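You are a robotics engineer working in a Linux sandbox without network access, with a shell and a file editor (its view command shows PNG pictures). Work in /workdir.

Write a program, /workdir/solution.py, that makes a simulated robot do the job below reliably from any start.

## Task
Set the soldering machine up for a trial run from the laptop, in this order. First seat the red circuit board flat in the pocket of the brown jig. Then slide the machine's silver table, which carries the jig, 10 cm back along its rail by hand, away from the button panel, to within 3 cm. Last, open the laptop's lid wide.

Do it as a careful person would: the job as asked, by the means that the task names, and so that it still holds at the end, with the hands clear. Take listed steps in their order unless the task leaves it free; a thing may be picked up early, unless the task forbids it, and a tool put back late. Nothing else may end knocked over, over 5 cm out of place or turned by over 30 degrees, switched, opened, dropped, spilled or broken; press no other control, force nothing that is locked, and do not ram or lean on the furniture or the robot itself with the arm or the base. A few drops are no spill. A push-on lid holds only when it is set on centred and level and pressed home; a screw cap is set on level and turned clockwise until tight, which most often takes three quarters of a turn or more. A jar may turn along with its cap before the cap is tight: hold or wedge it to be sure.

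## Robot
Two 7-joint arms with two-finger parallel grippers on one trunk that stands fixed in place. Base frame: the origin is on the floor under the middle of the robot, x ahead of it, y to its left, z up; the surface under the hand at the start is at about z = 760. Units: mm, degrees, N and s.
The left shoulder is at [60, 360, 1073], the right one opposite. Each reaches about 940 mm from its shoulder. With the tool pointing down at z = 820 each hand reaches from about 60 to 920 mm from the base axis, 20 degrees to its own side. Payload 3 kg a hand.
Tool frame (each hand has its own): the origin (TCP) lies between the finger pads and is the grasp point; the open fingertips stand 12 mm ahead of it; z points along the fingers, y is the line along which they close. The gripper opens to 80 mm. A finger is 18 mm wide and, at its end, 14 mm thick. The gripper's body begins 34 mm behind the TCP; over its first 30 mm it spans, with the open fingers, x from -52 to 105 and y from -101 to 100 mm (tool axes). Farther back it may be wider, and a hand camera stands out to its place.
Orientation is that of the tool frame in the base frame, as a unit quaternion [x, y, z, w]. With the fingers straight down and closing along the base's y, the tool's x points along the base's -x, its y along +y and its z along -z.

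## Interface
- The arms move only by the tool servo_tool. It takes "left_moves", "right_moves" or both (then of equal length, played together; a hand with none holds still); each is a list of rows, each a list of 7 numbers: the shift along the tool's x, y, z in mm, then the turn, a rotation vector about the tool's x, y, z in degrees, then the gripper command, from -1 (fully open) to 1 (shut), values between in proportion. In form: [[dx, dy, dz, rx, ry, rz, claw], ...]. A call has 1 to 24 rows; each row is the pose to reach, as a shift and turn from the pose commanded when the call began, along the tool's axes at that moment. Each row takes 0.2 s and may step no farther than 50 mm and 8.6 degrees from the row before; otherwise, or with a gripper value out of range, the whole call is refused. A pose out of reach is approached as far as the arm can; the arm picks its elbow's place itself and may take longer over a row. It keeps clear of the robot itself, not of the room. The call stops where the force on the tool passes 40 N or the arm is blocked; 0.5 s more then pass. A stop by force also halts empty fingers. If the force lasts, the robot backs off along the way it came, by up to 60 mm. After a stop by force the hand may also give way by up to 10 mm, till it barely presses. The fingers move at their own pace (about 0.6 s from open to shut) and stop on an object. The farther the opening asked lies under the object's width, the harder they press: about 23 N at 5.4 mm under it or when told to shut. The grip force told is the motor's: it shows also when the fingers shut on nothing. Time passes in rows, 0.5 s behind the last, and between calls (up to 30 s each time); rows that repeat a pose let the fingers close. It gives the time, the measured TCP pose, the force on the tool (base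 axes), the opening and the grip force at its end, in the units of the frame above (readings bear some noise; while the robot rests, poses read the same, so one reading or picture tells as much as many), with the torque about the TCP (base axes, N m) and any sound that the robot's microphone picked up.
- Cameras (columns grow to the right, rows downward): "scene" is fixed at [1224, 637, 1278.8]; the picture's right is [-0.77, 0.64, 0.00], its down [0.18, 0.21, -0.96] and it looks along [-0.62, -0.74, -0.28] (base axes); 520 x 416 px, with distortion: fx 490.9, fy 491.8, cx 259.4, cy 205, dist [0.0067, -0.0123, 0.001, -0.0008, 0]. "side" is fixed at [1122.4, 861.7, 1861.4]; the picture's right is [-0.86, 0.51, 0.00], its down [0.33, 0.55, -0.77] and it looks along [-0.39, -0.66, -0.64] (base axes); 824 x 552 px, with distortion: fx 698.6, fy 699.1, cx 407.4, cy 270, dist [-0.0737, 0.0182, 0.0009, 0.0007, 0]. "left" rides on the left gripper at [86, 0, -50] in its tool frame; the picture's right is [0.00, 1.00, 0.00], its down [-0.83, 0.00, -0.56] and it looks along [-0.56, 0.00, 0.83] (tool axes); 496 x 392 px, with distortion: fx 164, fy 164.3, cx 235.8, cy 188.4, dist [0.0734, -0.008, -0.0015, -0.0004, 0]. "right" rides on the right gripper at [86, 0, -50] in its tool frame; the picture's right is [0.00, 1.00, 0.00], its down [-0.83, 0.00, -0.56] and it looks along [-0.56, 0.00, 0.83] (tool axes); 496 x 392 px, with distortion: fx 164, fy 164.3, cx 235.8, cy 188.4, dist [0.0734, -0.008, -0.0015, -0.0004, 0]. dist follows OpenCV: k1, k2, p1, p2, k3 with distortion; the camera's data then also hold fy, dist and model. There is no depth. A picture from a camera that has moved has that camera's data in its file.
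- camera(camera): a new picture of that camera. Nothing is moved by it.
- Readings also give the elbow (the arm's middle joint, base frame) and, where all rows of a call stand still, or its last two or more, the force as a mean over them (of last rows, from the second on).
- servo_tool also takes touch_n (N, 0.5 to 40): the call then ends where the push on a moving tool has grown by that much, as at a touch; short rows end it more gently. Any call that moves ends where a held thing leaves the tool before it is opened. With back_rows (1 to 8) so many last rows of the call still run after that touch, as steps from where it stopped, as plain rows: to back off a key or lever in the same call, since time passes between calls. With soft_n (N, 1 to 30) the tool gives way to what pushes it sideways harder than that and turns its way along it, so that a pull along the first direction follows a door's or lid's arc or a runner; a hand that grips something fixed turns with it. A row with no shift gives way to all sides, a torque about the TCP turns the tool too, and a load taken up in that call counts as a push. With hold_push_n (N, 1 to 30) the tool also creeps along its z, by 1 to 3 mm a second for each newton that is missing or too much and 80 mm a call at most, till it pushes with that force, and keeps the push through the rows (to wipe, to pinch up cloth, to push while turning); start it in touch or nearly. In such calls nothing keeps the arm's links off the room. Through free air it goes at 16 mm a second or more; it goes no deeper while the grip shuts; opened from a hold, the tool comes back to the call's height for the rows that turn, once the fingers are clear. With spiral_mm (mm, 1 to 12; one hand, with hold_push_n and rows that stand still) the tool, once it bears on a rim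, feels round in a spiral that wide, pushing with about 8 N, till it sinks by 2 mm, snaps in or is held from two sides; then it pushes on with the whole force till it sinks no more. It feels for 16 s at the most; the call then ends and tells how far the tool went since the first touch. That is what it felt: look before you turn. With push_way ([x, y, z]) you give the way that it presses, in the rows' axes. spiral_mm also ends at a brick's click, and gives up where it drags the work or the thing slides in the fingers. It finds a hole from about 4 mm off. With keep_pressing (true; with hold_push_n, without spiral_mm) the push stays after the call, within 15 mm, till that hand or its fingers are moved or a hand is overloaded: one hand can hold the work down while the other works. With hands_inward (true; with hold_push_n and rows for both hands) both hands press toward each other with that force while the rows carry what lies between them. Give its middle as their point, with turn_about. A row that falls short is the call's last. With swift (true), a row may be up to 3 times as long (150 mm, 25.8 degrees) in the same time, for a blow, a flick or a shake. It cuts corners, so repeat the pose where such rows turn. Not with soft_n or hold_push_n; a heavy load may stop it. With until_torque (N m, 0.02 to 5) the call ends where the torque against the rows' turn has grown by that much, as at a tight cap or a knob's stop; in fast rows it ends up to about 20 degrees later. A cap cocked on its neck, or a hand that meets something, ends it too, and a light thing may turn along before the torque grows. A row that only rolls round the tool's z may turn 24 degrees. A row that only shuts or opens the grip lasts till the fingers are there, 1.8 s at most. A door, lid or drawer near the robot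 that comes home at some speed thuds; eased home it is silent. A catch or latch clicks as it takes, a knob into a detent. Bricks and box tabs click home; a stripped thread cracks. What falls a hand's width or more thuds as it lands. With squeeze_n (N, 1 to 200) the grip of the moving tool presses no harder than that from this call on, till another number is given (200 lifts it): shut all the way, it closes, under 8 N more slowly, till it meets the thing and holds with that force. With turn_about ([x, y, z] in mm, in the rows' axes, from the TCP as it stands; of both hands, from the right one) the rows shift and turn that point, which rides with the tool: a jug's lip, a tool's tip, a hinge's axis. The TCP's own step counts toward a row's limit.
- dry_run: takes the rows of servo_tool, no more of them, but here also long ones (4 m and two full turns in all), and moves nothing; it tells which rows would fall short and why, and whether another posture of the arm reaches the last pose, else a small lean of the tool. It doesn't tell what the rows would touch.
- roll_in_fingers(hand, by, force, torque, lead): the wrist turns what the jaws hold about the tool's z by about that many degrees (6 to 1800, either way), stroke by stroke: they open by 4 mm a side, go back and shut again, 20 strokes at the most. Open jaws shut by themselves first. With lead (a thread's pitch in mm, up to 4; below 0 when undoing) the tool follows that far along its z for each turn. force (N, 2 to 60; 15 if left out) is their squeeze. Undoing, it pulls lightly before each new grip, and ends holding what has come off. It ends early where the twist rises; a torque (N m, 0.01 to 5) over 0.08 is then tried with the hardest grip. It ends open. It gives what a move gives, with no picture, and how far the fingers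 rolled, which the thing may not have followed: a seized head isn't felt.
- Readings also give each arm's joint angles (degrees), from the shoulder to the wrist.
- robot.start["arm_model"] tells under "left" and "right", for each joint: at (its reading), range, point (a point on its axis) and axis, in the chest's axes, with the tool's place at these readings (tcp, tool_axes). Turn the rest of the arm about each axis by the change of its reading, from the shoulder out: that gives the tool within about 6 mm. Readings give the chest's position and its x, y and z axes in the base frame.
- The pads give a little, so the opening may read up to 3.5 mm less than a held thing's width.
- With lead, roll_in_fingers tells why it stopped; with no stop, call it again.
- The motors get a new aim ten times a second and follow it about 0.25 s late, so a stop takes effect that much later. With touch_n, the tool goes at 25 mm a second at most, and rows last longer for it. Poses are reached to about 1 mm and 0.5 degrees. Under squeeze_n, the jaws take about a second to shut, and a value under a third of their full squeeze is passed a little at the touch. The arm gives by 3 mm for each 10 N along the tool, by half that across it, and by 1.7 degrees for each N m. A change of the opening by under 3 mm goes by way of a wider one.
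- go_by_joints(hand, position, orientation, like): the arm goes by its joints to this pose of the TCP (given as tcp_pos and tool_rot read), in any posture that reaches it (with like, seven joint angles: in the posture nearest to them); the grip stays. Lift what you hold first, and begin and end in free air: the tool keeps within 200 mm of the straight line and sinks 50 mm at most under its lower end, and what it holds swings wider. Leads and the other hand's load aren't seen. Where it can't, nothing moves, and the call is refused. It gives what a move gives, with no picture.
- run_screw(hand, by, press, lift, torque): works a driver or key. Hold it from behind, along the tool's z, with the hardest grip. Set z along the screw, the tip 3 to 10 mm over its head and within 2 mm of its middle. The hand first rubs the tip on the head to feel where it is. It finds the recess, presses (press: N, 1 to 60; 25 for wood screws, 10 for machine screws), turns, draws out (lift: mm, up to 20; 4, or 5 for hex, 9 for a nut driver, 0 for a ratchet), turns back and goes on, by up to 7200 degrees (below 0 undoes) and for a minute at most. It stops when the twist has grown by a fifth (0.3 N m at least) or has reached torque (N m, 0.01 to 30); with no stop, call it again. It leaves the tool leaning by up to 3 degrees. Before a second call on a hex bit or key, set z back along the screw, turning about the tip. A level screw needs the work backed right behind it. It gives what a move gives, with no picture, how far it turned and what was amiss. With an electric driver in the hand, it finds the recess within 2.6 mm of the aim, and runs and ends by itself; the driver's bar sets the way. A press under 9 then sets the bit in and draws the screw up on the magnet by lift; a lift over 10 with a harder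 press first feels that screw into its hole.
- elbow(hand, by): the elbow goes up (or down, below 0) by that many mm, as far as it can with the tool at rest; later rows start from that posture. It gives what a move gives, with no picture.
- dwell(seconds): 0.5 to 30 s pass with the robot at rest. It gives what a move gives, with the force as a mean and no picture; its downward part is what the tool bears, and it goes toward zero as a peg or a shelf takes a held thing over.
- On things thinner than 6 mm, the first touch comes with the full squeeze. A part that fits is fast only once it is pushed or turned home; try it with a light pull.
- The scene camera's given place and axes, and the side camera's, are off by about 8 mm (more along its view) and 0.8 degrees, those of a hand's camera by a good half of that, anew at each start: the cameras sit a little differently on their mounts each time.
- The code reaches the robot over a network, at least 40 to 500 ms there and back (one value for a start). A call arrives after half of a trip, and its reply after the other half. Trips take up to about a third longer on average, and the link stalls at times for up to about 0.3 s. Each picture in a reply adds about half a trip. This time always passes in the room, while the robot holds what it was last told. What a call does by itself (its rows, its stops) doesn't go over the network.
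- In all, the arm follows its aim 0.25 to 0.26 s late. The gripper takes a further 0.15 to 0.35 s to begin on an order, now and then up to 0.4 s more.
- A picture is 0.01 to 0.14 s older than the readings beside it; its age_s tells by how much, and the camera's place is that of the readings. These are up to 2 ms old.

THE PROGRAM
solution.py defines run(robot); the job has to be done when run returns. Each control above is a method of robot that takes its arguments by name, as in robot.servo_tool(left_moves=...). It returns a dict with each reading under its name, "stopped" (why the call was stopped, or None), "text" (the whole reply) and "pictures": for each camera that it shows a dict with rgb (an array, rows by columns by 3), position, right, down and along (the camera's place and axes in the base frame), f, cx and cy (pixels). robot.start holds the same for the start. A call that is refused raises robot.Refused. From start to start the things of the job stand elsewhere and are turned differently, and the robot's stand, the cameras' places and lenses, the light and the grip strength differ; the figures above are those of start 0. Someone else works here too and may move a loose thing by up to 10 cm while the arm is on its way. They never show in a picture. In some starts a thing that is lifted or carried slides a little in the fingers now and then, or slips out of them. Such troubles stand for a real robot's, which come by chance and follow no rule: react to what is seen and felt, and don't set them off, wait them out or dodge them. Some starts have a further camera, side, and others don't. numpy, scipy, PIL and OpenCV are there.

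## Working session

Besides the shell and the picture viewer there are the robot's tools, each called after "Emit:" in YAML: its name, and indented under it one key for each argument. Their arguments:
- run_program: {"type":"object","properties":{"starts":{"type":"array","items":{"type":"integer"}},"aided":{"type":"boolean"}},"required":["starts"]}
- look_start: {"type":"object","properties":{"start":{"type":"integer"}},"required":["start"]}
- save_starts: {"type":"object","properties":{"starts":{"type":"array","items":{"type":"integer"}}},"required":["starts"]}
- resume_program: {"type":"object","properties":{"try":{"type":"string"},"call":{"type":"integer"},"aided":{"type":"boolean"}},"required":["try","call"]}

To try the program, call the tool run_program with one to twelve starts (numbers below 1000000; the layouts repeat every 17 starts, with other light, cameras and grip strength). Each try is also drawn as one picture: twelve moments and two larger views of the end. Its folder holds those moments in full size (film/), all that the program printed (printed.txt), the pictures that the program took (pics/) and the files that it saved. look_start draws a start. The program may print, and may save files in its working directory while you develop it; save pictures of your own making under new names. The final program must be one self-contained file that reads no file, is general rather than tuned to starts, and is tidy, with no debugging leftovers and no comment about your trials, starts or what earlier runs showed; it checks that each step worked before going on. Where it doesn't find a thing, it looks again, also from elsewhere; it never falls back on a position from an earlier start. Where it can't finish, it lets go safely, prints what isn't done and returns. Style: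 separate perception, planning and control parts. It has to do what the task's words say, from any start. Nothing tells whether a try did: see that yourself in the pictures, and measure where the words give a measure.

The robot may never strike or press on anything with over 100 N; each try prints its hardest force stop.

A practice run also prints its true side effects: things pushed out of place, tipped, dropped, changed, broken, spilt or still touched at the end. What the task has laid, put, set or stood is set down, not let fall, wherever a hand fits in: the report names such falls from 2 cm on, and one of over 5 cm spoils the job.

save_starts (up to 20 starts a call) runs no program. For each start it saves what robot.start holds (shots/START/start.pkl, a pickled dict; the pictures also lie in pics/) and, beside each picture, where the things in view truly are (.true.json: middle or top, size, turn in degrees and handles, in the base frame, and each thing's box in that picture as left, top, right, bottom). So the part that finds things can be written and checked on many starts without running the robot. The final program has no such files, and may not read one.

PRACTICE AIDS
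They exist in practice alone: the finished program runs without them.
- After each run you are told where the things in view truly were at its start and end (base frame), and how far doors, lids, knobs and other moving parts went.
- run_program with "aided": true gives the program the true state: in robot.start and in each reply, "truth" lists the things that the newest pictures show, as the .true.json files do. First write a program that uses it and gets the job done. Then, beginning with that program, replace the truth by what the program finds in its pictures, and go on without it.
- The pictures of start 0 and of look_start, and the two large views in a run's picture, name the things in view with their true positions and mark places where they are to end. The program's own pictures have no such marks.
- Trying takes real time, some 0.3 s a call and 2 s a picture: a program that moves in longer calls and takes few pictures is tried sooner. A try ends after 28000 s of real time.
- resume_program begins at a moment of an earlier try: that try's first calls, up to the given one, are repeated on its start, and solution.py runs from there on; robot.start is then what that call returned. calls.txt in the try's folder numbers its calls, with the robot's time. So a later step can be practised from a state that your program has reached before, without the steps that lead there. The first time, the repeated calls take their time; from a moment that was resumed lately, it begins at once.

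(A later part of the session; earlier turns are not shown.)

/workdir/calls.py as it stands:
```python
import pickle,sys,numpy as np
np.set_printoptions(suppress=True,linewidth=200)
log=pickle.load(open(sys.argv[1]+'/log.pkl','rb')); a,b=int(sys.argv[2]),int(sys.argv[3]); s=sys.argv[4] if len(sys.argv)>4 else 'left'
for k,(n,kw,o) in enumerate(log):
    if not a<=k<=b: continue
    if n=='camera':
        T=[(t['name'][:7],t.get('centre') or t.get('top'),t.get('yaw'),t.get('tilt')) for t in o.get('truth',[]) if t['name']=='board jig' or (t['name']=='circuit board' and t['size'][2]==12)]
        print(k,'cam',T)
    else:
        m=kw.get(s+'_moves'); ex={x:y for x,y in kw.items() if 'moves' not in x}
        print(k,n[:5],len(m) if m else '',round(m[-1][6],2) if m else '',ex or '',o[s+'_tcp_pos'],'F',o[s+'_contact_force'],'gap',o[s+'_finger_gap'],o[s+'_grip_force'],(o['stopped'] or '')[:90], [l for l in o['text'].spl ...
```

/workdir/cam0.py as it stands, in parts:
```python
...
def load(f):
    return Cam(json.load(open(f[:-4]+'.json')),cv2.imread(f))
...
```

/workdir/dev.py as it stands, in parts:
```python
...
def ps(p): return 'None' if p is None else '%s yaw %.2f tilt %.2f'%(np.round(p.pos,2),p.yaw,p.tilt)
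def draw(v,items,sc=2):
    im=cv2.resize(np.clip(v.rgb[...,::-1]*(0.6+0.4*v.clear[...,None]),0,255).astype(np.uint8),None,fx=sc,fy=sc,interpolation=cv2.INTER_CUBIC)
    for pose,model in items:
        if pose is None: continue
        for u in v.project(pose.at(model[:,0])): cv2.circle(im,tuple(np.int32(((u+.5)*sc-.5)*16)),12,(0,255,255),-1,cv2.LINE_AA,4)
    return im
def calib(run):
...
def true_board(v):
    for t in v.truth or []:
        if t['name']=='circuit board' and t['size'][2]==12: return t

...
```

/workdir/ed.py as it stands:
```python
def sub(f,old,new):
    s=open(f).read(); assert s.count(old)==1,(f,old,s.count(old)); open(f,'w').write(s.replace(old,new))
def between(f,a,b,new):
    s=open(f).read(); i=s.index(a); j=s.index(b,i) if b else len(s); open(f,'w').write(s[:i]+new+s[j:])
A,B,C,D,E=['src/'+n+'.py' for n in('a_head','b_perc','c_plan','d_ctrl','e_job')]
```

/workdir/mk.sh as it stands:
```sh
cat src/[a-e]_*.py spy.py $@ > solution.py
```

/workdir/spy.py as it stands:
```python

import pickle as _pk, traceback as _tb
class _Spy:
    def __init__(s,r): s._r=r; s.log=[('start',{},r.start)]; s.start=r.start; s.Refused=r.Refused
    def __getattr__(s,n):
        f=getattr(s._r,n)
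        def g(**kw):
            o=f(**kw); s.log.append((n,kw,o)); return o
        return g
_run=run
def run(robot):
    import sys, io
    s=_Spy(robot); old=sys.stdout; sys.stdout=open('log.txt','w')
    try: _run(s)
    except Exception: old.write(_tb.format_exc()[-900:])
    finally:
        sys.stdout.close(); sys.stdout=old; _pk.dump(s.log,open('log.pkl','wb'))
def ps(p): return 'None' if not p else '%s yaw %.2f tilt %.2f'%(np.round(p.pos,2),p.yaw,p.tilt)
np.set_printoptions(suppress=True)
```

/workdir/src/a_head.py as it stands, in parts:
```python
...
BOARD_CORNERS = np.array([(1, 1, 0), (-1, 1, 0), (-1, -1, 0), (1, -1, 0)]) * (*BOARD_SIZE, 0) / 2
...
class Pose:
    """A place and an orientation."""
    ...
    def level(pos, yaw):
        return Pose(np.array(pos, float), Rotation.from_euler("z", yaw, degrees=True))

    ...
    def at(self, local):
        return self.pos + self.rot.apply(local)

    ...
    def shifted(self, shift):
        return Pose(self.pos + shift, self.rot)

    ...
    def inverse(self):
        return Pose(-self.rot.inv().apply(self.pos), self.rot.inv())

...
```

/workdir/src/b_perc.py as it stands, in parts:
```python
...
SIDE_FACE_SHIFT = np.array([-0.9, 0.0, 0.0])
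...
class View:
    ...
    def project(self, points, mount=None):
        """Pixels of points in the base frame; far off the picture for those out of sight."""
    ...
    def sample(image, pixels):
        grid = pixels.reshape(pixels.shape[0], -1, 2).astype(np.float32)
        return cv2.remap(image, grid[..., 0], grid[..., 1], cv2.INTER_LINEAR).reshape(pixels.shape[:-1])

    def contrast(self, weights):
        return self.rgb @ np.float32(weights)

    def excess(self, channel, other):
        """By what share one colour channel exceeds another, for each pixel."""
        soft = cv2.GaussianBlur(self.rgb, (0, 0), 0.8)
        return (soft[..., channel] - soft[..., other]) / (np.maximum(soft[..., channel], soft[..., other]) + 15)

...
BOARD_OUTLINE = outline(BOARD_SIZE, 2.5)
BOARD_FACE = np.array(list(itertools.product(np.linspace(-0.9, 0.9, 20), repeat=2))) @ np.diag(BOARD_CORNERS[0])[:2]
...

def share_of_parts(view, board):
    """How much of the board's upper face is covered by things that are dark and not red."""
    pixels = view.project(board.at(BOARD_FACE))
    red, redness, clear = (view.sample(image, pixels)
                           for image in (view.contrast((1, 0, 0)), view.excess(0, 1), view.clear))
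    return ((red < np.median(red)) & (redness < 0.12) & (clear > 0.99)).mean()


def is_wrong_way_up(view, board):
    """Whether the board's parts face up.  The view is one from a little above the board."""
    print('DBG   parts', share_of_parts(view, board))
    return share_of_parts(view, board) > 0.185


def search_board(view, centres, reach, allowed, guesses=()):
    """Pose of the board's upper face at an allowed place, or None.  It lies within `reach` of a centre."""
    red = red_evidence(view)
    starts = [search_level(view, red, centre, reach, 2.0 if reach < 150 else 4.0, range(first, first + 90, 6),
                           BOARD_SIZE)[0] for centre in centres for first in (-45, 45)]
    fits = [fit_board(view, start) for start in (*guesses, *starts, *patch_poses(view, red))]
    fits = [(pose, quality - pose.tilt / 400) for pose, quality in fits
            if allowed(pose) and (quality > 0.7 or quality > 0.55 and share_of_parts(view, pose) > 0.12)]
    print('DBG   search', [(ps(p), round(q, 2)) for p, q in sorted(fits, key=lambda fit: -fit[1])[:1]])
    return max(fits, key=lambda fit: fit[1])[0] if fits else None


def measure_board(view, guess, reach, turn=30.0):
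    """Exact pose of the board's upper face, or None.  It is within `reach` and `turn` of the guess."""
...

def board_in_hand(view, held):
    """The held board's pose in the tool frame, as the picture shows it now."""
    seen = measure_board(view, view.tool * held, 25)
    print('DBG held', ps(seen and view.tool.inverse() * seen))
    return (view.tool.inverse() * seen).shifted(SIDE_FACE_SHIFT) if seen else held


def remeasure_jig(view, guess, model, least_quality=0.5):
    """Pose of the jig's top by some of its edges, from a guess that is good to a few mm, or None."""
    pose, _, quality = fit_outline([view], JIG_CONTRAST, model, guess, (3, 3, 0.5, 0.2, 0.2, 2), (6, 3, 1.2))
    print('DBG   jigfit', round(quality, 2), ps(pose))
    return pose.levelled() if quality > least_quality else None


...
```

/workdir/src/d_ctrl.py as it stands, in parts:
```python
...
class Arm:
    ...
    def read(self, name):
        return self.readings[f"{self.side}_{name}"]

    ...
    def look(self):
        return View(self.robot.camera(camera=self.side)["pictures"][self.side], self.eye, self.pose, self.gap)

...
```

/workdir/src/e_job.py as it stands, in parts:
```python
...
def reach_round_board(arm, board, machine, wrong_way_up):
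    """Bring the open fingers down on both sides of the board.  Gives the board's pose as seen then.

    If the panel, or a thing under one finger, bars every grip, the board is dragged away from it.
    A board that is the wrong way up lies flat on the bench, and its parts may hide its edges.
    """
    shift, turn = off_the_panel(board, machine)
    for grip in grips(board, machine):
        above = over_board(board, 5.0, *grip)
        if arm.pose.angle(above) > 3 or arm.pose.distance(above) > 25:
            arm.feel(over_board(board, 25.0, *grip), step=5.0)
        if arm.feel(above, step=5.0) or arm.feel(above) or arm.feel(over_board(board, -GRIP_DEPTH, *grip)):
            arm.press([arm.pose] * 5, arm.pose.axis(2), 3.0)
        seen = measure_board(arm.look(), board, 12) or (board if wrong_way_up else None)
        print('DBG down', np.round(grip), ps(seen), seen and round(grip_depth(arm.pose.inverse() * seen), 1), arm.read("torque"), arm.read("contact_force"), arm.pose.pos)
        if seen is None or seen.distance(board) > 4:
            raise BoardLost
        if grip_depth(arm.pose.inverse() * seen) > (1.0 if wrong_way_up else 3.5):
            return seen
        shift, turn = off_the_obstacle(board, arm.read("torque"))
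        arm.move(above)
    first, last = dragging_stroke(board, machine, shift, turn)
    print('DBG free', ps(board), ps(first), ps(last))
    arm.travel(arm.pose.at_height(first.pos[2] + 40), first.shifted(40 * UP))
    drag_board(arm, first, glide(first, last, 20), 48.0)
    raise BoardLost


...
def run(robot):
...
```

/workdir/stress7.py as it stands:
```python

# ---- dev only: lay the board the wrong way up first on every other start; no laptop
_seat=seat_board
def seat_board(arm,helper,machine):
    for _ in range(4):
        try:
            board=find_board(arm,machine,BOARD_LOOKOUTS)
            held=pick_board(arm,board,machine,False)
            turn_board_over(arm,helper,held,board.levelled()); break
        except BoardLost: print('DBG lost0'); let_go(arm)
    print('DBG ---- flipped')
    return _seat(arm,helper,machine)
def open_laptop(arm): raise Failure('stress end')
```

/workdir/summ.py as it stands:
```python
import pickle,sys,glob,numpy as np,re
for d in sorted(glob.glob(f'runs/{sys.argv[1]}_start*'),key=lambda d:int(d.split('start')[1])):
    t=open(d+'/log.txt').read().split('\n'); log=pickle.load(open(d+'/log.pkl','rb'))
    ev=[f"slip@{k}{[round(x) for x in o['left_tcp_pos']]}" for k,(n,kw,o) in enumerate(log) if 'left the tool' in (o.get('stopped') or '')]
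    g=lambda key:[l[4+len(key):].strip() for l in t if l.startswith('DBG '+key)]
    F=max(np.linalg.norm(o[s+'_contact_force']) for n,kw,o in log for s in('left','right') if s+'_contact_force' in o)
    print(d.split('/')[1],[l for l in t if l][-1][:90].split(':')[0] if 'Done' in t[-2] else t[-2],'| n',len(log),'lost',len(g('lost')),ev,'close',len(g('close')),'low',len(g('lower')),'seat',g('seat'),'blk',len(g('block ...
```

Emit:
run_program:
  starts: [153,156,157,161,168]
  aided: true

```text
start 153: the program ran to its end; ended at 226 s after 137 calls; force stops 0; side effects: none; picture: runs/025_start153/film.png
truly, at the start (base frame, mm): circuit board middle [265.0, 26.0, 766.0], turned 71.0 degrees; jig pocket top [780.0, 270.0, 960.0], turned -90.0 degrees; sliding table middle [854.0, 250.0, 929.0], slid to -0.0 (shut 0.0, open 380.0); laptop lid middle [802.0, -265.0, 791.0], turned to -0.0 degrees (shut 0.0, open 135.0); board jig middle [780.0, 270.0, 956.0], turned -90.0 degrees; blue in button middle [695.0, 237.0, 844.0], slid to -0.0 (shut 0.0, open 3.0); green cycle button middle [695.0, 212.0, 844.0], slid to -0.0 (shut 0.0, open 3.0); soldering station switch middle [689.0, 613.0, 964.0], turned to -12.0 degrees (shut -12.0, open 12.0); rubber stamp middle [515.0, -300.0, 794.0], turned -85.0 degrees
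truly, at the end (base frame, mm): circuit board middle [880.0, 270.0, 966.0], turned 90.0 degrees; jig pocket top [880.0, 270.0, 960.0], turned -90.0 degrees; sliding table middle [953.0, 250.0, 929.0], slid to 99.9 (shut 0.0, open 380.0); laptop lid middle [802.0, -265.0, 791.0], turned to -0.0 degrees (shut 0.0, open 135.0); blue in button middle [695.0, 237.0, 844.0], slid to -0.0 (shut 0.0, open 3.0); tester lid middle [360.0, -460.0, 843.0], turned to -0.0 degrees (shut 0.0, open 105.0); green cycle button middle [695.0, 212.0, 844.0], slid to -0.0 (shut 0.0, open 3.0); pen middle [550.0, 370.0, 765.0], turned -8.0 degrees
truly, parts that move: sliding table slides from 0 (shut) to 380 (open) mm: -0 at the start, -0 to 99.9 on the way, 99.9 at the end; laptop lid turns from 0 (shut) to 135 (open) degrees: -0 at the start, -0 to -0 on the way, -0 at the end; blue in button slides from 0 (shut) to 3 (open) mm: -0 at the start, -0 to -0 on the way, -0 at the end; green cycle button slides from 0 (shut) to 3 (open) mm: -0 at the start, -0 to -0 on the way, -0 at the end; soldering station switch turns from -12 (shut) to 12 (open) degrees: -12 at the start, -12 to -12 on the way, -12 at the end; tester lid turns from 0 (shut) to 105 (open) degrees: -0 at the start, -0 to -0 on the way, -0 at the end; test button slides from 0 (shut) to 3 (open) mm: -0 at the start, -0 to -0 on the way, -0 at the end; white out button slides from 0 (shut) to 3 (open) mm: -0 at the start, -0 to -0 on the way, -0 at the end

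start 156: the program ran to its end; ended at 299 s after 149 calls; force stops 0; side effects: none; picture: runs/025_start156/film.png
truly, at the start (base frame, mm): circuit board middle [385.0, 29.0, 766.0], turned -140.0 degrees; jig pocket top [780.0, 320.0, 960.0], turned -90.0 degrees; sliding table middle [854.0, 300.0, 929.0], slid to -0.0 (shut 0.0, open 380.0); laptop lid middle [802.0, -215.0, 791.0], turned to -0.0 degrees (shut 0.0, open 135.0); rubber stamp middle [515.0, -250.0, 794.0], turned -85.0 degrees; board jig middle [780.0, 320.0, 956.0], turned -90.0 degrees; job card middle [530.0, -110.0, 761.0], turned -93.0 degrees; green cycle button middle [695.0, 262.0, 844.0], slid to -0.0 (shut 0.0, open 3.0); blue in button middle [695.0, 287.0, 844.0], slid to -0.0 (shut 0.0, open 3.0); red emergency stop middle [681.0, 48.0, 822.0], slid to 0.0 (shut 0.0, open 6.0)
truly, at the end (base frame, mm): circuit board middle [881.0, 319.0, 966.0], turned -90.0 degrees; jig pocket top [881.0, 320.0, 960.0], turned -90.0 degrees; sliding table middle [954.0, 300.0, 929.0], slid to 100.9 (shut 0.0, open 380.0); laptop lid middle [802.0, -215.0, 791.0], turned to -0.0 degrees (shut 0.0, open 135.0); tester lid middle [360.0, -410.0, 843.0], turned to -0.0 degrees (shut 0.0, open 105.0); circuit board middle [535.0, 341.0, 769.0], turned -91.0 degrees; blue board tray middle [535.0, 249.0, 766.0], turned -90.0 degrees
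truly, parts that move: sliding table slides from 0 (shut) to 380 (open) mm: -0 at the start, -0 to 100.9 on the way, 100.9 at the end; laptop lid turns from 0 (shut) to 135 (open) degrees: -0 at the start, -0 to -0 on the way, -0 at the end; green cycle button slides from 0 (shut) to 3 (open) mm: -0 at the start, -0 to -0 on the way, -0 at the end; blue in button slides from 0 (shut) to 3 (open) mm: -0 at the start, -0 to -0 on the way, -0 at the end; red emergency stop slides from 0 (shut) to 6 (open) mm: 0 at the start, 0 to 0 on the way, 0 at the end; tester lid turns from 0 (shut) to 105 (open) degrees: -0 at the start, -0 to -0 on the way, -0 at the end; test button slides from 0 (shut) to 3 (open) mm: -0 at the start, -0 to -0 on the way, -0 at the end; yellow reset button slides from 0 (shut) to 3 (open) mm: -0 at the start, -0 to -0 on the way, -0 at the end

start 157: the program ran to its end; ended at 233 s after 142 calls; force stops 0; side effects: none; picture: runs/025_start157/film.png
truly, at the start (base frame, mm): circuit board middle [420.0, -52.0, 766.0], turned 176.0 degrees; jig pocket top [780.0, 320.0, 960.0], turned -90.0 degrees; sliding table middle [854.0, 300.0, 929.0], slid to -0.0 (shut 0.0, open 380.0); laptop lid middle [802.0, -215.0, 791.0], turned to -0.0 degrees (shut 0.0, open 135.0); board jig middle [780.0, 320.0, 956.0], turned -90.0 degrees; tester lid middle [360.0, -410.0, 843.0], turned to -0.0 degrees (shut 0.0, open 105.0); rubber stamp middle [515.0, -250.0, 794.0], turned -85.0 degrees
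truly, at the end (base frame, mm): circuit board middle [881.0, 320.0, 966.0], turned -90.0 degrees; jig pocket top [881.0, 320.0, 960.0], turned -90.0 degrees; sliding table middle [954.0, 300.0, 929.0], slid to 100.6 (shut 0.0, open 380.0); laptop lid middle [802.0, -215.0, 791.0], turned to -0.0 degrees (shut 0.0, open 135.0); tester lid middle [360.0, -410.0, 843.0], turned to -0.0 degrees (shut 0.0, open 105.0); circuit board middle [535.0, 228.0, 769.0], turned -91.0 degrees; white out button middle [695.0, 287.0, 812.0], slid to -0.0 (shut 0.0, open 3.0); pen middle [550.0, 420.0, 765.0], turned -8.0 degrees; yellow reset button middle [695.0, 261.0, 812.0], slid to -0.0 (shut 0.0, open 3.0)
truly, parts that move: sliding table slides from 0 (shut) to 380 (open) mm: -0 at the start, -0 to 100.6 on the way, 100.6 at the end; laptop lid turns from 0 (shut) to 135 (open) degrees: -0 at the start, -0 to -0 on the way, -0 at the end; tester lid turns from 0 (shut) to 105 (open) degrees: -0 at the start, -0 to -0 on the way, -0 at the end; test button slides from 0 (shut) to 3 (open) mm: -0 at the start, -0 to -0 on the way, -0 at the end; green cycle button slides from 0 (shut) to 3 (open) mm: -0 at the start, -0 to -0 on the way, -0 at the end; blue in button slides from 0 (shut) to 3 (open) mm: -0 at the start, -0 to -0 on the way, -0 at the end; red emergency stop slides from 0 (shut) to 6 (open) mm: 0 at the start, 0 to 0 on the way, 0 at the end; table power switch turns from -12 (shut) to 12 (open) degrees: 12 at the start, 12 to 12 on the way, 12 at the end

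start 161: the program ran to its end; ended at 707 s after 419 calls; force stops 1, the hardest at 40 N; side effects: none; picture: runs/025_start161/film.png
truly, at the start (base frame, mm): circuit board middle [263.0, 71.0, 766.0], turned 147.0 degrees; jig pocket top [780.0, 220.0, 960.0], turned -90.0 degrees; sliding table middle [853.0, 200.0, 929.0], slid to -0.0 (shut 0.0, open 380.0); laptop lid middle [802.0, -315.0, 791.0], turned to -0.0 degrees (shut 0.0, open 135.0); board jig middle [780.0, 220.0, 956.0], turned -90.0 degrees
truly, at the end (base frame, mm): circuit board middle [263.0, 70.0, 766.0], turned 147.0 degrees; jig pocket top [784.0, 220.0, 960.0], turned -92.0 degrees; sliding table middle [854.0, 200.0, 929.0], slid to 0.1 (shut 0.0, open 380.0); laptop lid middle [802.0, -315.0, 791.0], turned to -0.0 degrees (shut 0.0, open 135.0); board jig middle [784.0, 220.0, 956.0], turned -92.0 degrees; tester lid middle [361.0, -510.0, 843.0], turned to -0.0 degrees (shut 0.0, open 105.0); blue in button middle [694.0, 187.0, 844.0], slid to -0.0 (shut 0.0, open 3.0); pen middle [550.0, 320.0, 765.0], turned -8.0 degrees; green cycle button middle [694.0, 162.0, 844.0], slid to -0.0 (shut 0.0, open 3.0)
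truly, parts that move: sliding table slides from 0 (shut) to 380 (open) mm: -0 at the start, -0 to 0.1 on the way, 0.1 at the end; laptop lid turns from 0 (shut) to 135 (open) degrees: -0 at the start, -0 to -0 on the way, -0 at the end; tester lid turns from 0 (shut) to 105 (open) degrees: -0 at the start, -0 to -0 on the way, -0 at the end; test button slides from 0 (shut) to 3 (open) mm: -0 at the start, -0 to -0 on the way, -0 at the end; blue in button slides from 0 (shut) to 3 (open) mm: -0 at the start, -0 to -0 on the way, -0 at the end; green cycle button slides from 0 (shut) to 3 (open) mm: -0 at the start, -0 to -0 on the way, -0 at the end; white out button slides from 0 (shut) to 3 (open) mm: -0 at the start, -0 to -0 on the way, -0 at the end; yellow reset button slides from 0 (shut) to 3 (open) mm: -0 at the start, -0 to -0 on the way, -0 at the end

start 168: the program ran to its end; ended at 241 s after 143 calls; force stops 0; side effects: none; picture: runs/025_start168/film.png
truly, at the start (base frame, mm): circuit board middle [240.0, 25.0, 766.0], turned 89.0 degrees; jig pocket top [780.0, 270.0, 960.0], turned -90.0 degrees; sliding table middle [854.0, 250.0, 929.0], slid to -0.0 (shut 0.0, open 380.0); laptop lid middle [802.0, -265.0, 791.0], turned to -0.0 degrees (shut 0.0, open 135.0); board jig middle [780.0, 270.0, 956.0], turned -90.0 degrees
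truly, at the end (base frame, mm): circuit board middle [879.0, 269.0, 966.0], turned 90.0 degrees; jig pocket top [879.0, 270.0, 960.0], turned -90.0 degrees; sliding table middle [952.0, 250.0, 929.0], slid to 98.9 (shut 0.0, open 380.0); laptop lid middle [802.0, -265.0, 791.0], turned to -0.0 degrees (shut 0.0, open 135.0); blue in button middle [695.0, 237.0, 844.0], slid to -0.0 (shut 0.0, open 3.0); tester lid middle [360.0, -460.0, 843.0], turned to -0.0 degrees (shut 0.0, open 105.0); green cycle button middle [695.0, 212.0, 844.0], slid to -0.0 (shut 0.0, open 3.0); circuit board middle [435.0, 242.0, 769.0], turned -91.0 degrees; pen middle [550.0, 370.0, 765.0], turned -8.0 degrees
truly, parts that move: sliding table slides from 0 (shut) to 380 (open) mm: -0 at the start, -0 to 98.9 on the way, 98.9 at the end; laptop lid turns from 0 (shut) to 135 (open) degrees: -0 at the start, -0 to -0 on the way, -0 at the end; tester lid turns from 0 (shut) to 105 (open) degrees: -0 at the start, -0 to -0 on the way, -0 at the end; test button slides from 0 (shut) to 3 (open) mm: -0 at the start, -0 to -0 on the way, -0 at the end; table power switch turns from -12 (shut) to 12 (open) degrees: 12 at the start, 12 to 12 on the way, 12 at the end; blue in button slides from 0 (shut) to 3 (open) mm: -0 at the start, -0 to -0 on the way, -0 at the end; green cycle button slides from 0 (shut) to 3 (open) mm: -0 at the start, -0 to -0 on the way, -0 at the end; white out button slides from 0 (shut) to 3 (open) mm: -0 at the start, -0 to -0 on the way, -0 at the end
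```

```bash
cd /workdir && python3 summ.py 025 | cut -c1-300; grep -H go_by runs/025*/calls.txt; grep -H "follow\|parts\|DBG hand" runs/025*/log.txt | awk '{print $1,$2,$3}' | cut -c15-17,30-48 | tr '\n' ';'
```

```text
025_start153 Not done: open the laptop, draw the hands clear (stress end). | n 136 lost 0 [] close 6 low 4 seat ['[-0.91  0.19 -0.19] yaw 0.13 tilt 0.05', '[-1.43  0.22  0.53] yaw 0.15 tilt 0.49'] blk 0 ang [] F 23
025_start156 Not done: open the laptop, draw the hands clear (stress end). | n 148 lost 1 ['slip@58[407, 11, 969]'] close 8 low 3 seat ['[-0.3  -0.55 -0.16] yaw 0.11 tilt 0.15', '[-0.76 -0.58  0.38] yaw 0.11 tilt 0.78'] blk 0 ang [] F 22
025_start157 Not done: open the laptop, draw the hands clear (stress end). | n 141 lost 0 [] close 8 low 7 seat ['[-0.65 -0.13  0.15] yaw 0.29 tilt 0.41', '[-1.01 -0.15  0.95] yaw -0.05 tilt 0.71'] blk 0 ang [] F 22
025_start161 Not done: seat the board, slide the table back, open the laptop, draw the hands clear (the board would not go into the pocket). | n 420 lost 12 [] close 30 low 10 seat ['[9.65 2.59 3.94] yaw -1.35 tilt 0.39', '[9.72 2.66 4.04] yaw -1.51 tilt 0.63', '[9.72 2.56 3.85] yaw -1.45 tilt 0.40'
025_start168 Not done: open the laptop, draw the hands clear (stress end). | n 142 lost 0 [] close 7 low 5 seat ['[-0.56 -0.38  0.21] yaw -0.31 tilt 0.28', '[-1.25 -0.41  0.89] yaw -0.29 tilt 0.81'] blk 0 ang [] F 21
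runs/025_start168/calls.txt:76 153.8 s go_by_joints
153 hand 0.56573135354;153 parts 0.27;153 hand 1.40176268261;153 parts 0.015;153 parts 0.005;153 parts 0.0;156 hand 1.01128154778;156 parts 0.2975;156 parts 0.3075;156 hand 1.72484221269;156 parts 0.005;156 parts 0.005;156 parts 0.005;157 hand 0.93175168062;157 parts 0.28;157 hand 1.24053514682;157 parts 0.0075;157 parts 0.005;157 parts 0.0025;161 hand 0.97168171132;161 parts 0.1425;161 parts 0.14;161 parts 0.1425;161 parts 0.245;161 parts 0.2525;161 parts 0.245;161 parts 0.245;161 parts 0.2525;161 parts 0.2475;161 parts 0.2525;161 parts 0.2575;161 parts 0.25;161 parts 0.25;161 parts 0.2575;161 hand 1.56660491406;168 hand 1.99883673982;168 parts 0.29;168 hand 1.69032635053;168 parts 0.005;168 parts 0.005;168 parts 0.0;
```

```bash
cd /workdir && grep -n "parts\|lost\|close\|down\|DBG seat\|hand" runs/025_start161/log.txt | sed -n 6,40p | cut -c1-150; cat > d18.py <<'E'
from dev import *
V,j=calib('runs/025_start161')
ims=[]
for v in V:
    t=true_board(v)
    if v.side=='left' and t and t['tilt']>90 and len(ims)<4:
        c=np.array(t['centre']); h=v.tool.pos[2]-12-c[2]-6
        if 8<h<60 and (not ims or v.k>last+3):
            b=measure_board(v,Pose.level(c,t['yaw']+90),20); last=v.k
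            print(v.k,h,ps(b),share_of_parts(v,b))
            u=np.int32(v.project(b.pos)); ims.append(draw(v,[(b,BOARD_OUTLINE)],3)[(u[1]-75)*3:(u[1]+75)*3,(u[0]-75)*3:(u[0]+75)*3])
cv2.imwrite('v/a.png',np.hstack(ims))
E
python3 d18.py
```

```text
28:DBG close 22.0 [266.    70.89 764.12] yaw -123.09 tilt 2.02
29:DBG   parts 0.1425
32:DBG down [0. 0. 0.] [265.94  70.86 763.74] yaw -122.86 tilt 1.61 1.6 [-0.12, -0.13, -0.01] [-1.7, 1.5, 3.7] [266.8  71.  774.2]
35:DBG down [-20.   0.   0.] [266.14  70.46 763.7 ] yaw -122.90 tilt 1.82 1.9 [-0.12, -0.14, -0.01] [-0.9, 0.5, 3.5] [277.   85.5 773.8]
38:DBG down [0. 2. 0.] [266.01  70.71 763.7 ] yaw -122.92 tilt 1.72 1.7 [-0.1, -0.12, 0.05] [-1.1, 1.4, 2.5] [269.3  69.4 773.9]
41:DBG down [ 0. -2.  0.] [265.9   71.42 764.79] yaw -122.64 tilt 1.22 3.1 [-0.09, -0.12, 0.09] [-0.1, 1.0, 3.6] [263.7  71.7 773.7]
44:DBG down [20.  0.  0.] [265.91  70.66 763.9 ] yaw -123.52 tilt 2.62 2.2 [-0.09, -0.12, -0.02] [-1.0, 0.5, 3.4] [255.   54.1 773.7]
47:DBG down [-32.   0.   0.] [266.29  70.83 764.05] yaw -122.84 tilt 2.03 2.3 [-0.11, -0.06, -0.03] [-1.3, 0.8, 2.8] [284.   97.6 773.7]
50:DBG down [32.  0.  0.] [265.87  70.67 763.7 ] yaw -122.94 tilt 1.24 1.8 [-0.08, -0.14, -0.02] [-0.8, 0.6, 2.5] [249.1  43.5 774. ]
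52:DBG lost 79.8 [263.5  74.  803.2]
56:DBG close 110.0 [265.41  71.99 764.62] yaw -122.01 tilt 0.84
58:DBG close 22.0 [265.9   71.36 764.17] yaw -122.29 tilt 2.10
59:DBG   parts 0.14
62:DBG down [0. 0. 0.] [265.8   71.09 763.89] yaw -121.95 tilt 1.50 1.9 [-0.08, -0.15, 0.03] [0.6, 1.2, 3.1] [266.3  70.6 774. ]
65:DBG down [20.  0.  0.] [265.8   70.99 763.65] yaw -121.90 tilt 1.30 1.6 [-0.04, -0.2, 0.03] [-1.4, 1.5, 3.3] [255.4  53.4 774. ]
67:DBG down [0. 2. 0.] [265.73  71.02 763.72] yaw -121.96 tilt 1.67 1.7 [-0.02, -0.15, -0.03] [-0.6, 0.1, 3.2] [268.3  68.8 773.9]
70:DBG down [ 0. -2.  0.] [265.64  72.05 764.87] yaw -121.72 tilt 1.04 2.9 [-0.1, -0.18, -0.02] [-1.3, 1.1, 3.2] [263.8  71.5 774. ]
73:DBG down [-20.   0.   0.] [265.98  70.87 763.79] yaw -121.93 tilt 1.93 2.0 [-0.05, -0.15, 0.0] [-0.8, 0.8, 3.3] [277.1  87.7 773.7]
76:DBG down [32.  0.  0.] [265.77  71.08 763.69] yaw -122.03 tilt 1.46 1.5 [-0.08, -0.12, 0.01] [0.1, 1.0, 3.0] [248.4  43.8 774.2]
79:DBG down [-32.   0.   0.] [266.04  71.36 764.13] yaw -121.91 tilt 1.90 2.1 [-0.1, -0.15, 0.02] [-1.3, 0.3, 3.7] [283.9  98.  773.9]
81:DBG lost 80.0 [250.9  82.3 801.7]
85:DBG close 110.0 [264.02  73.06 765.02] yaw -121.18 tilt 1.11
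88:DBG close 22.0 [264.55  72.64 764.35] yaw -121.23 tilt 2.13
89:DBG   parts 0.1425
92:DBG down [0. 0. 0.] [264.51  72.21 763.85] yaw -121.03 tilt 1.65 1.6 [-0.08, -0.08, 0.02] [0.4, 1.8, 2.8] [264.6  73.  774.3]
95:DBG down [-20.   0.   0.] [264.76  75.19 765.93] yaw -120.60 tilt 1.70 4.1 [-0.08, -0.15, 0.05] [0.9, 0.9, 4.3] [276.1  90.6 774.1]
157:DBG seat [9.65 2.59 3.94] yaw -1.35 tilt 0.39
161:DBG close 110.0 [792.58 224.08 976.8 ] yaw -3.01 tilt 1.58
163:DBG close 22.0 [793.13 224.49 975.16] yaw -3.35 tilt 0.29
164:DBG   parts 0.245
167:DBG down [0. 0. 0.] [797.75 234.02 971.31] yaw -2.70 tilt 1.92 -0.8 [0.06, -0.02, 0.02] [0.1, -0.3, 2.3] [792.5 223.9 984.1]
168:DBG lost 79.6 [792.5 223.9 984.1]
172:DBG seat [9.72 2.66 4.04] yaw -1.51 tilt 0.63
176:DBG close 110.0 [792.82 224.06 976.74] yaw -3.03 tilt 1.49
179:DBG close 22.0 [793.05 224.54 975.29] yaw -3.57 tilt 0.62
48 17.0 [266.01  70.87 764.15] yaw -123.11 tilt 2.10 0.1425
110 17.299999999999955 [265.89  71.45 764.2 ] yaw -122.22 tilt 1.94 0.14
172 17.100000000000023 [264.55  72.67 764.41] yaw -121.16 tilt 2.10 0.1425
216 26.899999999999977 [792.9  224.17 975.6 ] yaw -3.06 tilt 0.50 0.255
```

View /workdir/v/a.png

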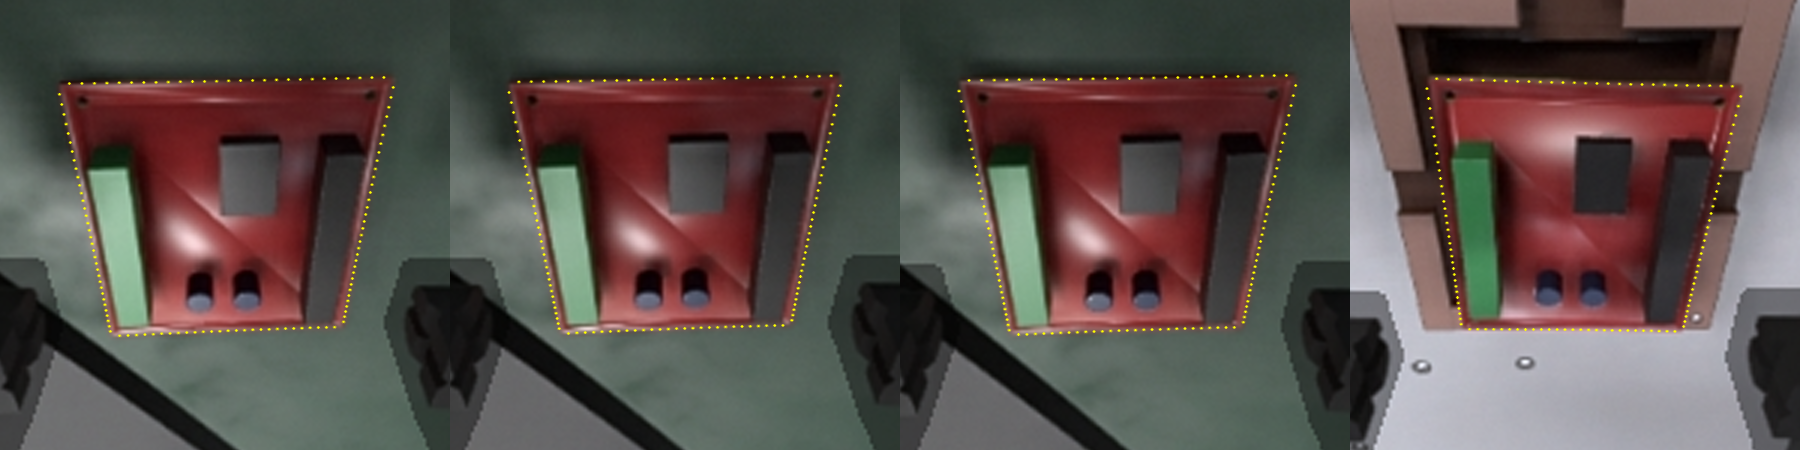

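```bash
cd /workdir && cat > d19.py <<'E'
from dev import *
import os
from multiprocessing import Pool
G=np.array(list(itertools.product(np.linspace(-0.95,0.95,40),repeat=2)))@np.diag(BOARD_CORNERS[0])[:2]
def one(run):
    R=[]
    try: V,j=calib(run)
    except Exception as e: return R
    for v in V:
        t=true_board(v)
        if v.side!='left' or v.args[3]<78: continue
        for t in [t for t in v.truth or [] if t['name']=='circuit board' and t['size'][2]==12][:1]:
            c=np.array(t['centre']); h=v.tool.pos[2]-12-c[2]-6
            if not(8<h<60) or np.linalg.norm(v.tool.pos[:2]-c[:2])>120: continue
            fl=t['tilt']>90
            b=measure_board(v,Pose.level(c+(0,0,0 if fl else 6),t['yaw']+90),20)
            if b:
                soft=cv2.GaussianBlur(v.rgb,(0,0),0.8); px=v.project(b.at(BOARD_FACE))
                R.append((run[5:],v.k,fl,b.pos[2],b.tilt,np.stack([v.sample(np.ascontiguousarray(soft[...,i]),px) for i in range(3)]+[v.sample(v.clear,px)],-1)))
    return R
runs=[r for r in sorted(glob.glob('runs/0*_start*')) if r>='runs/010' and os.path.exists(r+'/log.pkl')]
with Pool(4) as p: R=sum(p.map(one,runs),[])
pickle.dump(R,open('cache/flip2.pkl','wb')); print(len(R))
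E
timeout 570 python3 d19.py; cat > d20.py <<'E'
import pickle,numpy as np
R=pickle.load(open('cache/flip2.pkl','rb'))
def F(s):
    r,g,b,c=s.reshape(-1,4).T; c=c>0.99; red=(r-g)/(np.maximum(r,g)+15); d=r-g
    return dict(cur=((r<np.median(r))&(red<0.12)&c).mean(), g05=((red<-0.05)&c).mean(), g03=((red<-0.03)&c).mean(), r03=((red<0.03)&c).mean(),r05=((red<0.05)&(r<220)&c).mean(),
      ch=((d<0.15*np.median(d))&(r<220)&c).mean(), mix=((((r<np.median(r))&(red<0.12))|(red<-0.03))&c).mean(),mix2=((((r<np.median(r))&(red<0.06))|(red<-0.04))&c).mean())
X=[F(r[5]) for r in R]; fl=np.array([r[2] for r in R]); print(fl.sum(),(~fl).sum())
for k in X[0]:
    x=np.array([f[k] for f in X]); print(k,'up top',np.sort(x[~fl])[-5:].round(3),'flip low',np.sort(x[fl])[:6].round(3))
z=np.array([r[3] for r in R]); print('z up',np.sort(z[~fl])[:4].round(1),'z fl',np.percentile(z[fl],[0,25,50,75]).round(1))
E
python3 d20.py
```

```text
650
177 473
cur up top [0.052 0.088 0.112 0.142 0.152] flip low [0.138 0.14  0.142 0.142 0.142 0.145]
g05 up top [0.002 0.002 0.005 0.005 0.005] flip low [0.018 0.058 0.105 0.105 0.112 0.112]
g03 up top [0.002 0.005 0.005 0.005 0.005] flip low [0.022 0.06  0.11  0.11  0.112 0.112]
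r03 up top [0.012 0.02  0.032 0.035 0.07 ] flip low [0.16  0.165 0.19  0.198 0.2   0.2  ]
r05 up top [0.012 0.012 0.015 0.018 0.048] flip low [0.178 0.185 0.222 0.225 0.228 0.228]
ch up top [0.058 0.065 0.09  0.122 0.15 ] flip low [0.19  0.235 0.245 0.245 0.245 0.245]
mix up top [0.052 0.088 0.112 0.142 0.152] flip low [0.22  0.222 0.245 0.245 0.245 0.245]
mix2 up top [0.005 0.005 0.005 0.008 0.008] flip low [0.19  0.192 0.225 0.228 0.23  0.23 ]
z up [770.  770.5 770.5 770.6] z fl [758.9 763.9 765.1 776.3]
```

```bash
cd /workdir && python3 - <<'E'
import glob,re,numpy as np
num=lambda l:[float(x) for x in re.findall(r'-?\d+\.?\d*',l)]
out=[]
for f in sorted(glob.glob('runs/0[12]*_start*/log.txt')):
    c=None
    for l in open(f).read().split('\n'):
        if l.startswith('DBG close 22') and 'None' not in l: c=num(l)
        if l.startswith('DBG down') and c and c[3]<767.5 and c[5]<4 and 'None' not in l:
            n=num(l)
            if len(n)>=18: out.append((round(c[3]-(n[-1]-12),1),n[8])); c=None
print(sorted(out))
E
python3 - <<'E'
from ed import *
between(B,'def share_of_parts','def search_board','''def is_wrong_way_up(view, board):
    """Whether the board shows its parts.  They are green, or grey and darker than glare on the red is."""
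    pixels = view.project(board.at(BOARD_FACE))
    red, redness, clear = (view.sample(image, pixels)
                           for image in (view.contrast((1, 0, 0)), view.excess(0, 1), view.clear))
    parts = (redness < -0.04) | ((redness < 0.06) & (red < np.median(red)))
    print('DBG   parts', (parts & (clear > 0.99)).mean())
    return (parts & (clear > 0.99)).mean() > 0.09


''')
sub(B,"quality > 0.55 and share_of_parts(view, pose) > 0.12)]","quality > 0.55 and is_wrong_way_up(view, pose))]")
E
```

```text
[(-3.6, -2.9), (1.5, 0.6), (1.9, 1.6), (1.9, 2.6), (1.9, 3.4), (2.1, 1.6), (2.2, 1.9), (2.6, 2.1), (3.0, 2.2), (3.1, 2.6), (3.1, 2.8), (3.5, 3.1), (5.6, 3.1)]
```

```bash
cd /workdir && python3 - <<'E'
from ed import *
sub(E,"seen = measure_board(arm.look(), board, 12) or (board if wrong_way_up else None)","seen = board if wrong_way_up else measure_board(arm.look(), board, 12)")
sub(E,"(1.0 if wrong_way_up else 3.5)","(0.7 if wrong_way_up else 3.5)")
sub(E,"    A board that is the wrong way up lies flat on the bench, and its parts may hide its edges.\n","    One that is the wrong way up offers less to grip, and its parts hide its edges from so low a view.\n")
between(B,'def board_in_hand','def remeasure_jig','''def board_in_hand(view, held):
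    """The held board's pose in the tool frame, as the picture shows it now midway between the fingers."""
    seen = measure_board(view, view.tool * held, 25)
    seen = seen and view.tool.inverse() * seen
    print('DBG held', ps(seen))
    return seen.shifted(SIDE_FACE_SHIFT) if seen and abs(seen.pos[1]) < 3.0 else held


''')
E
grep -h "DBG held \[" runs/0[12]*/log.txt | sed 's/[][]/ /g' | awk '{y=$4<0?-$4:$4; print y}' | sort -n | tail -8 | tr '\n' ' '; python3 calls.py runs/025_start168 72 79 right | cut -c1-200; python3 - <<'E'
import pickle
log=pickle.load(open('/workdir/runs/025_start168/log.pkl','rb'))
for k in range(72,80):
    n,kw,o=log[k]
    if n!='camera': print(k,n,list(kw)[:1],kw.get('hand'),kw.get('position'),o['left_tcp_pos'],o['left_joint angles'])
log=pickle.load(open('/workdir/runs/025_start161/log.pkl','rb'))
for k,(n,kw,o) in enumerate(log):
    if 'limit' in (o.get('stopped') or ''): print(k,o['stopped'][:60],o['left_tcp_pos'],log[k-1][2].get('left_tcp_pos'),kw.get('touch_n'),len(kw.get('left_moves',[])))
E
```

```text
2.34 4.12 4.16 4.37 4.41 4.54 4.54 6 72 servo 1 -1.0  [288.3, -10.4, 986.2] F [-0.1, -0.3, -0.3] gap 80.0 0.1  
73 servo 15 -1.0  [276.3, -25.6, 1026.5] F [0.6, 0.1, 0.1] gap 80.0 0.0  
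74 servo 14 -1.0  [281.4, -34.6, 1027.6] F [0.7, 0.0, -0.5] gap 80.0 0.1  
75 servo 5 -1.0  [281.5, -34.8, 1029.7] F [0.3, -0.4, -0.4] gap 80.0 0.1  
76 go_by   {'hand': 'right', 'position': [540.0, -480.0, 1180.0], 'orientation': [0.0, 1.0, 0.0, 6.123233995736766e-17]} [540.2, -480.5, 1180.1] F [0.0, -0.4, 0.2] gap 80.0 0.1  
77 servo 2 -1.0  [539.3, -479.4, 1180.1] F [-0.8, 0.0, 0.1] gap 80.0 0.0  
78 servo    [539.4, -479.4, 1180.1] F [0.4, 0.9, 1.2] gap 80.0 0.1  
79 cam [('circuit', [282.0, 10.0, 766.0], 107.0, 0), ('circuit', [435.0, 242.0, 769.0], -91.0, 0), ('board j', [780.0, 270.0, 956.0], -90.0, 0), ('circuit', [440.0, 518.0, 769.0], -90.0, 0), ('circuit
72 servo_tool ['right_moves'] None None [480.9, 330.2, 1150.3] [-75.2, -57.8, 55.5, 128.4, 44.0, 92.5, -35.1]
73 servo_tool ['right_moves'] None None [480.9, 330.1, 1150.3] [-75.2, -57.8, 55.5, 128.4, 44.0, 92.5, -35.1]
74 servo_tool ['right_moves'] None None [481.0, 329.8, 1150.4] [-75.1, -57.8, 55.5, 128.4, 44.0, 92.5, -35.0]
75 servo_tool ['right_moves'] None None [481.0, 329.8, 1150.4] [-75.1, -57.8, 55.5, 128.4, 44.0, 92.5, -35.0]
76 go_by_joints ['hand'] right [540.0, -480.0, 1180.0] [481.0, 329.8, 1150.3] [-75.1, -57.8, 55.5, 128.4, 44.0, 92.5, -35.0]
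77 servo_tool ['right_moves'] None None [480.9, 329.9, 1150.4] [-75.1, -57.8, 55.5, 128.4, 44.0, 92.5, -35.0]
78 servo_tool ['left_moves'] None None [481.6, 330.9, 1060.9] [-74.5, -59.5, 64.0, 138.0, 51.4, 82.9, -36.9]
98 stopped in row 13 (left hand): the force on the tool passed  [263.2, 73.3, 784.6] [265.9, 70.9, 784.7] None 24
```

```bash
cd /workdir && python3 calls.py runs/025_start161 93 102 | cut -c1-330; grep -n "DBG free" runs/025_start161/log.txt | head -3
```

```text
93 servo 2 -1.0  [248.3, 43.1, 780.9] F [-0.4, 1.2, -0.6] gap 79.8 0.1  
94 servo 18 -1.0  [266.7, 71.4, 816.1] F [0.0, 0.2, 0.3] gap 79.8 0.0  
95 servo 1 -0.2  [266.7, 71.4, 816.0] F [0.3, -0.3, 0.3] gap 48.0 0.1  
96 servo 2 -0.2  [265.7, 70.8, 793.0] F [-0.8, 0.4, 0.8] gap 48.0 0.0  
97 servo 9 -0.2 {'touch_n': 2.5} [265.9, 70.9, 784.7] F [-0.3, -0.6, 1.1] gap 48.0 0.0 stopped in row 5 (left hand): the force on the tool changed by as much as was asked; the c 
98 servo 24 -0.2 {'hold_push_n': 6.0, 'push_way': [-5.999940000599995e-06, -0.001999980000199998, 0.9999980000199999]} [263.2, 73.3, 784.6] F [0.2, 0.1, 0.7] gap 48.0 0.0 stopped in row 13 (left hand): the force on the tool passed its limit at 40 N (the reading 
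99 servo 2 -0.2  [263.4, 74.0, 803.2] F [-0.4, 0.8, -0.3] gap 48.0 0.0  
100 servo 1 -1.0  [263.5, 74.0, 803.2] F [-0.3, 0.1, -0.3] gap 79.8 0.0  
101 servo 1 -1.0  [263.5, 74.0, 803.2] F [-0.3, 0.2, -0.1] gap 79.8 0.1  
102 servo 12 -1.0 {'touch_n': 8.0} [262.3, 73.6, 852.9] F [-0.5, 0.9, -0.1] gap 79.8 0.0  
51:DBG free [266.    70.89 764.12] yaw -123.09 tilt 2.02 [266.    70.89 776.12] yaw 179.90 tilt 0.00 [250.92  80.71 776.12] yaw 179.90 tilt 0.00
80:DBG free [265.9   71.36 764.17] yaw -122.29 tilt 2.10 [265.9   71.36 776.17] yaw 179.90 tilt 0.00 [250.68  80.97 776.17] yaw 179.90 tilt 0.00
```

```bash
cd /workdir && grep -n "share_of_parts\|shows_parts" src/*.py; sh mk.sh stress7.py && python3 -c "import ast;ast.parse(open('solution.py').read())"
```

```text
(no output)
```

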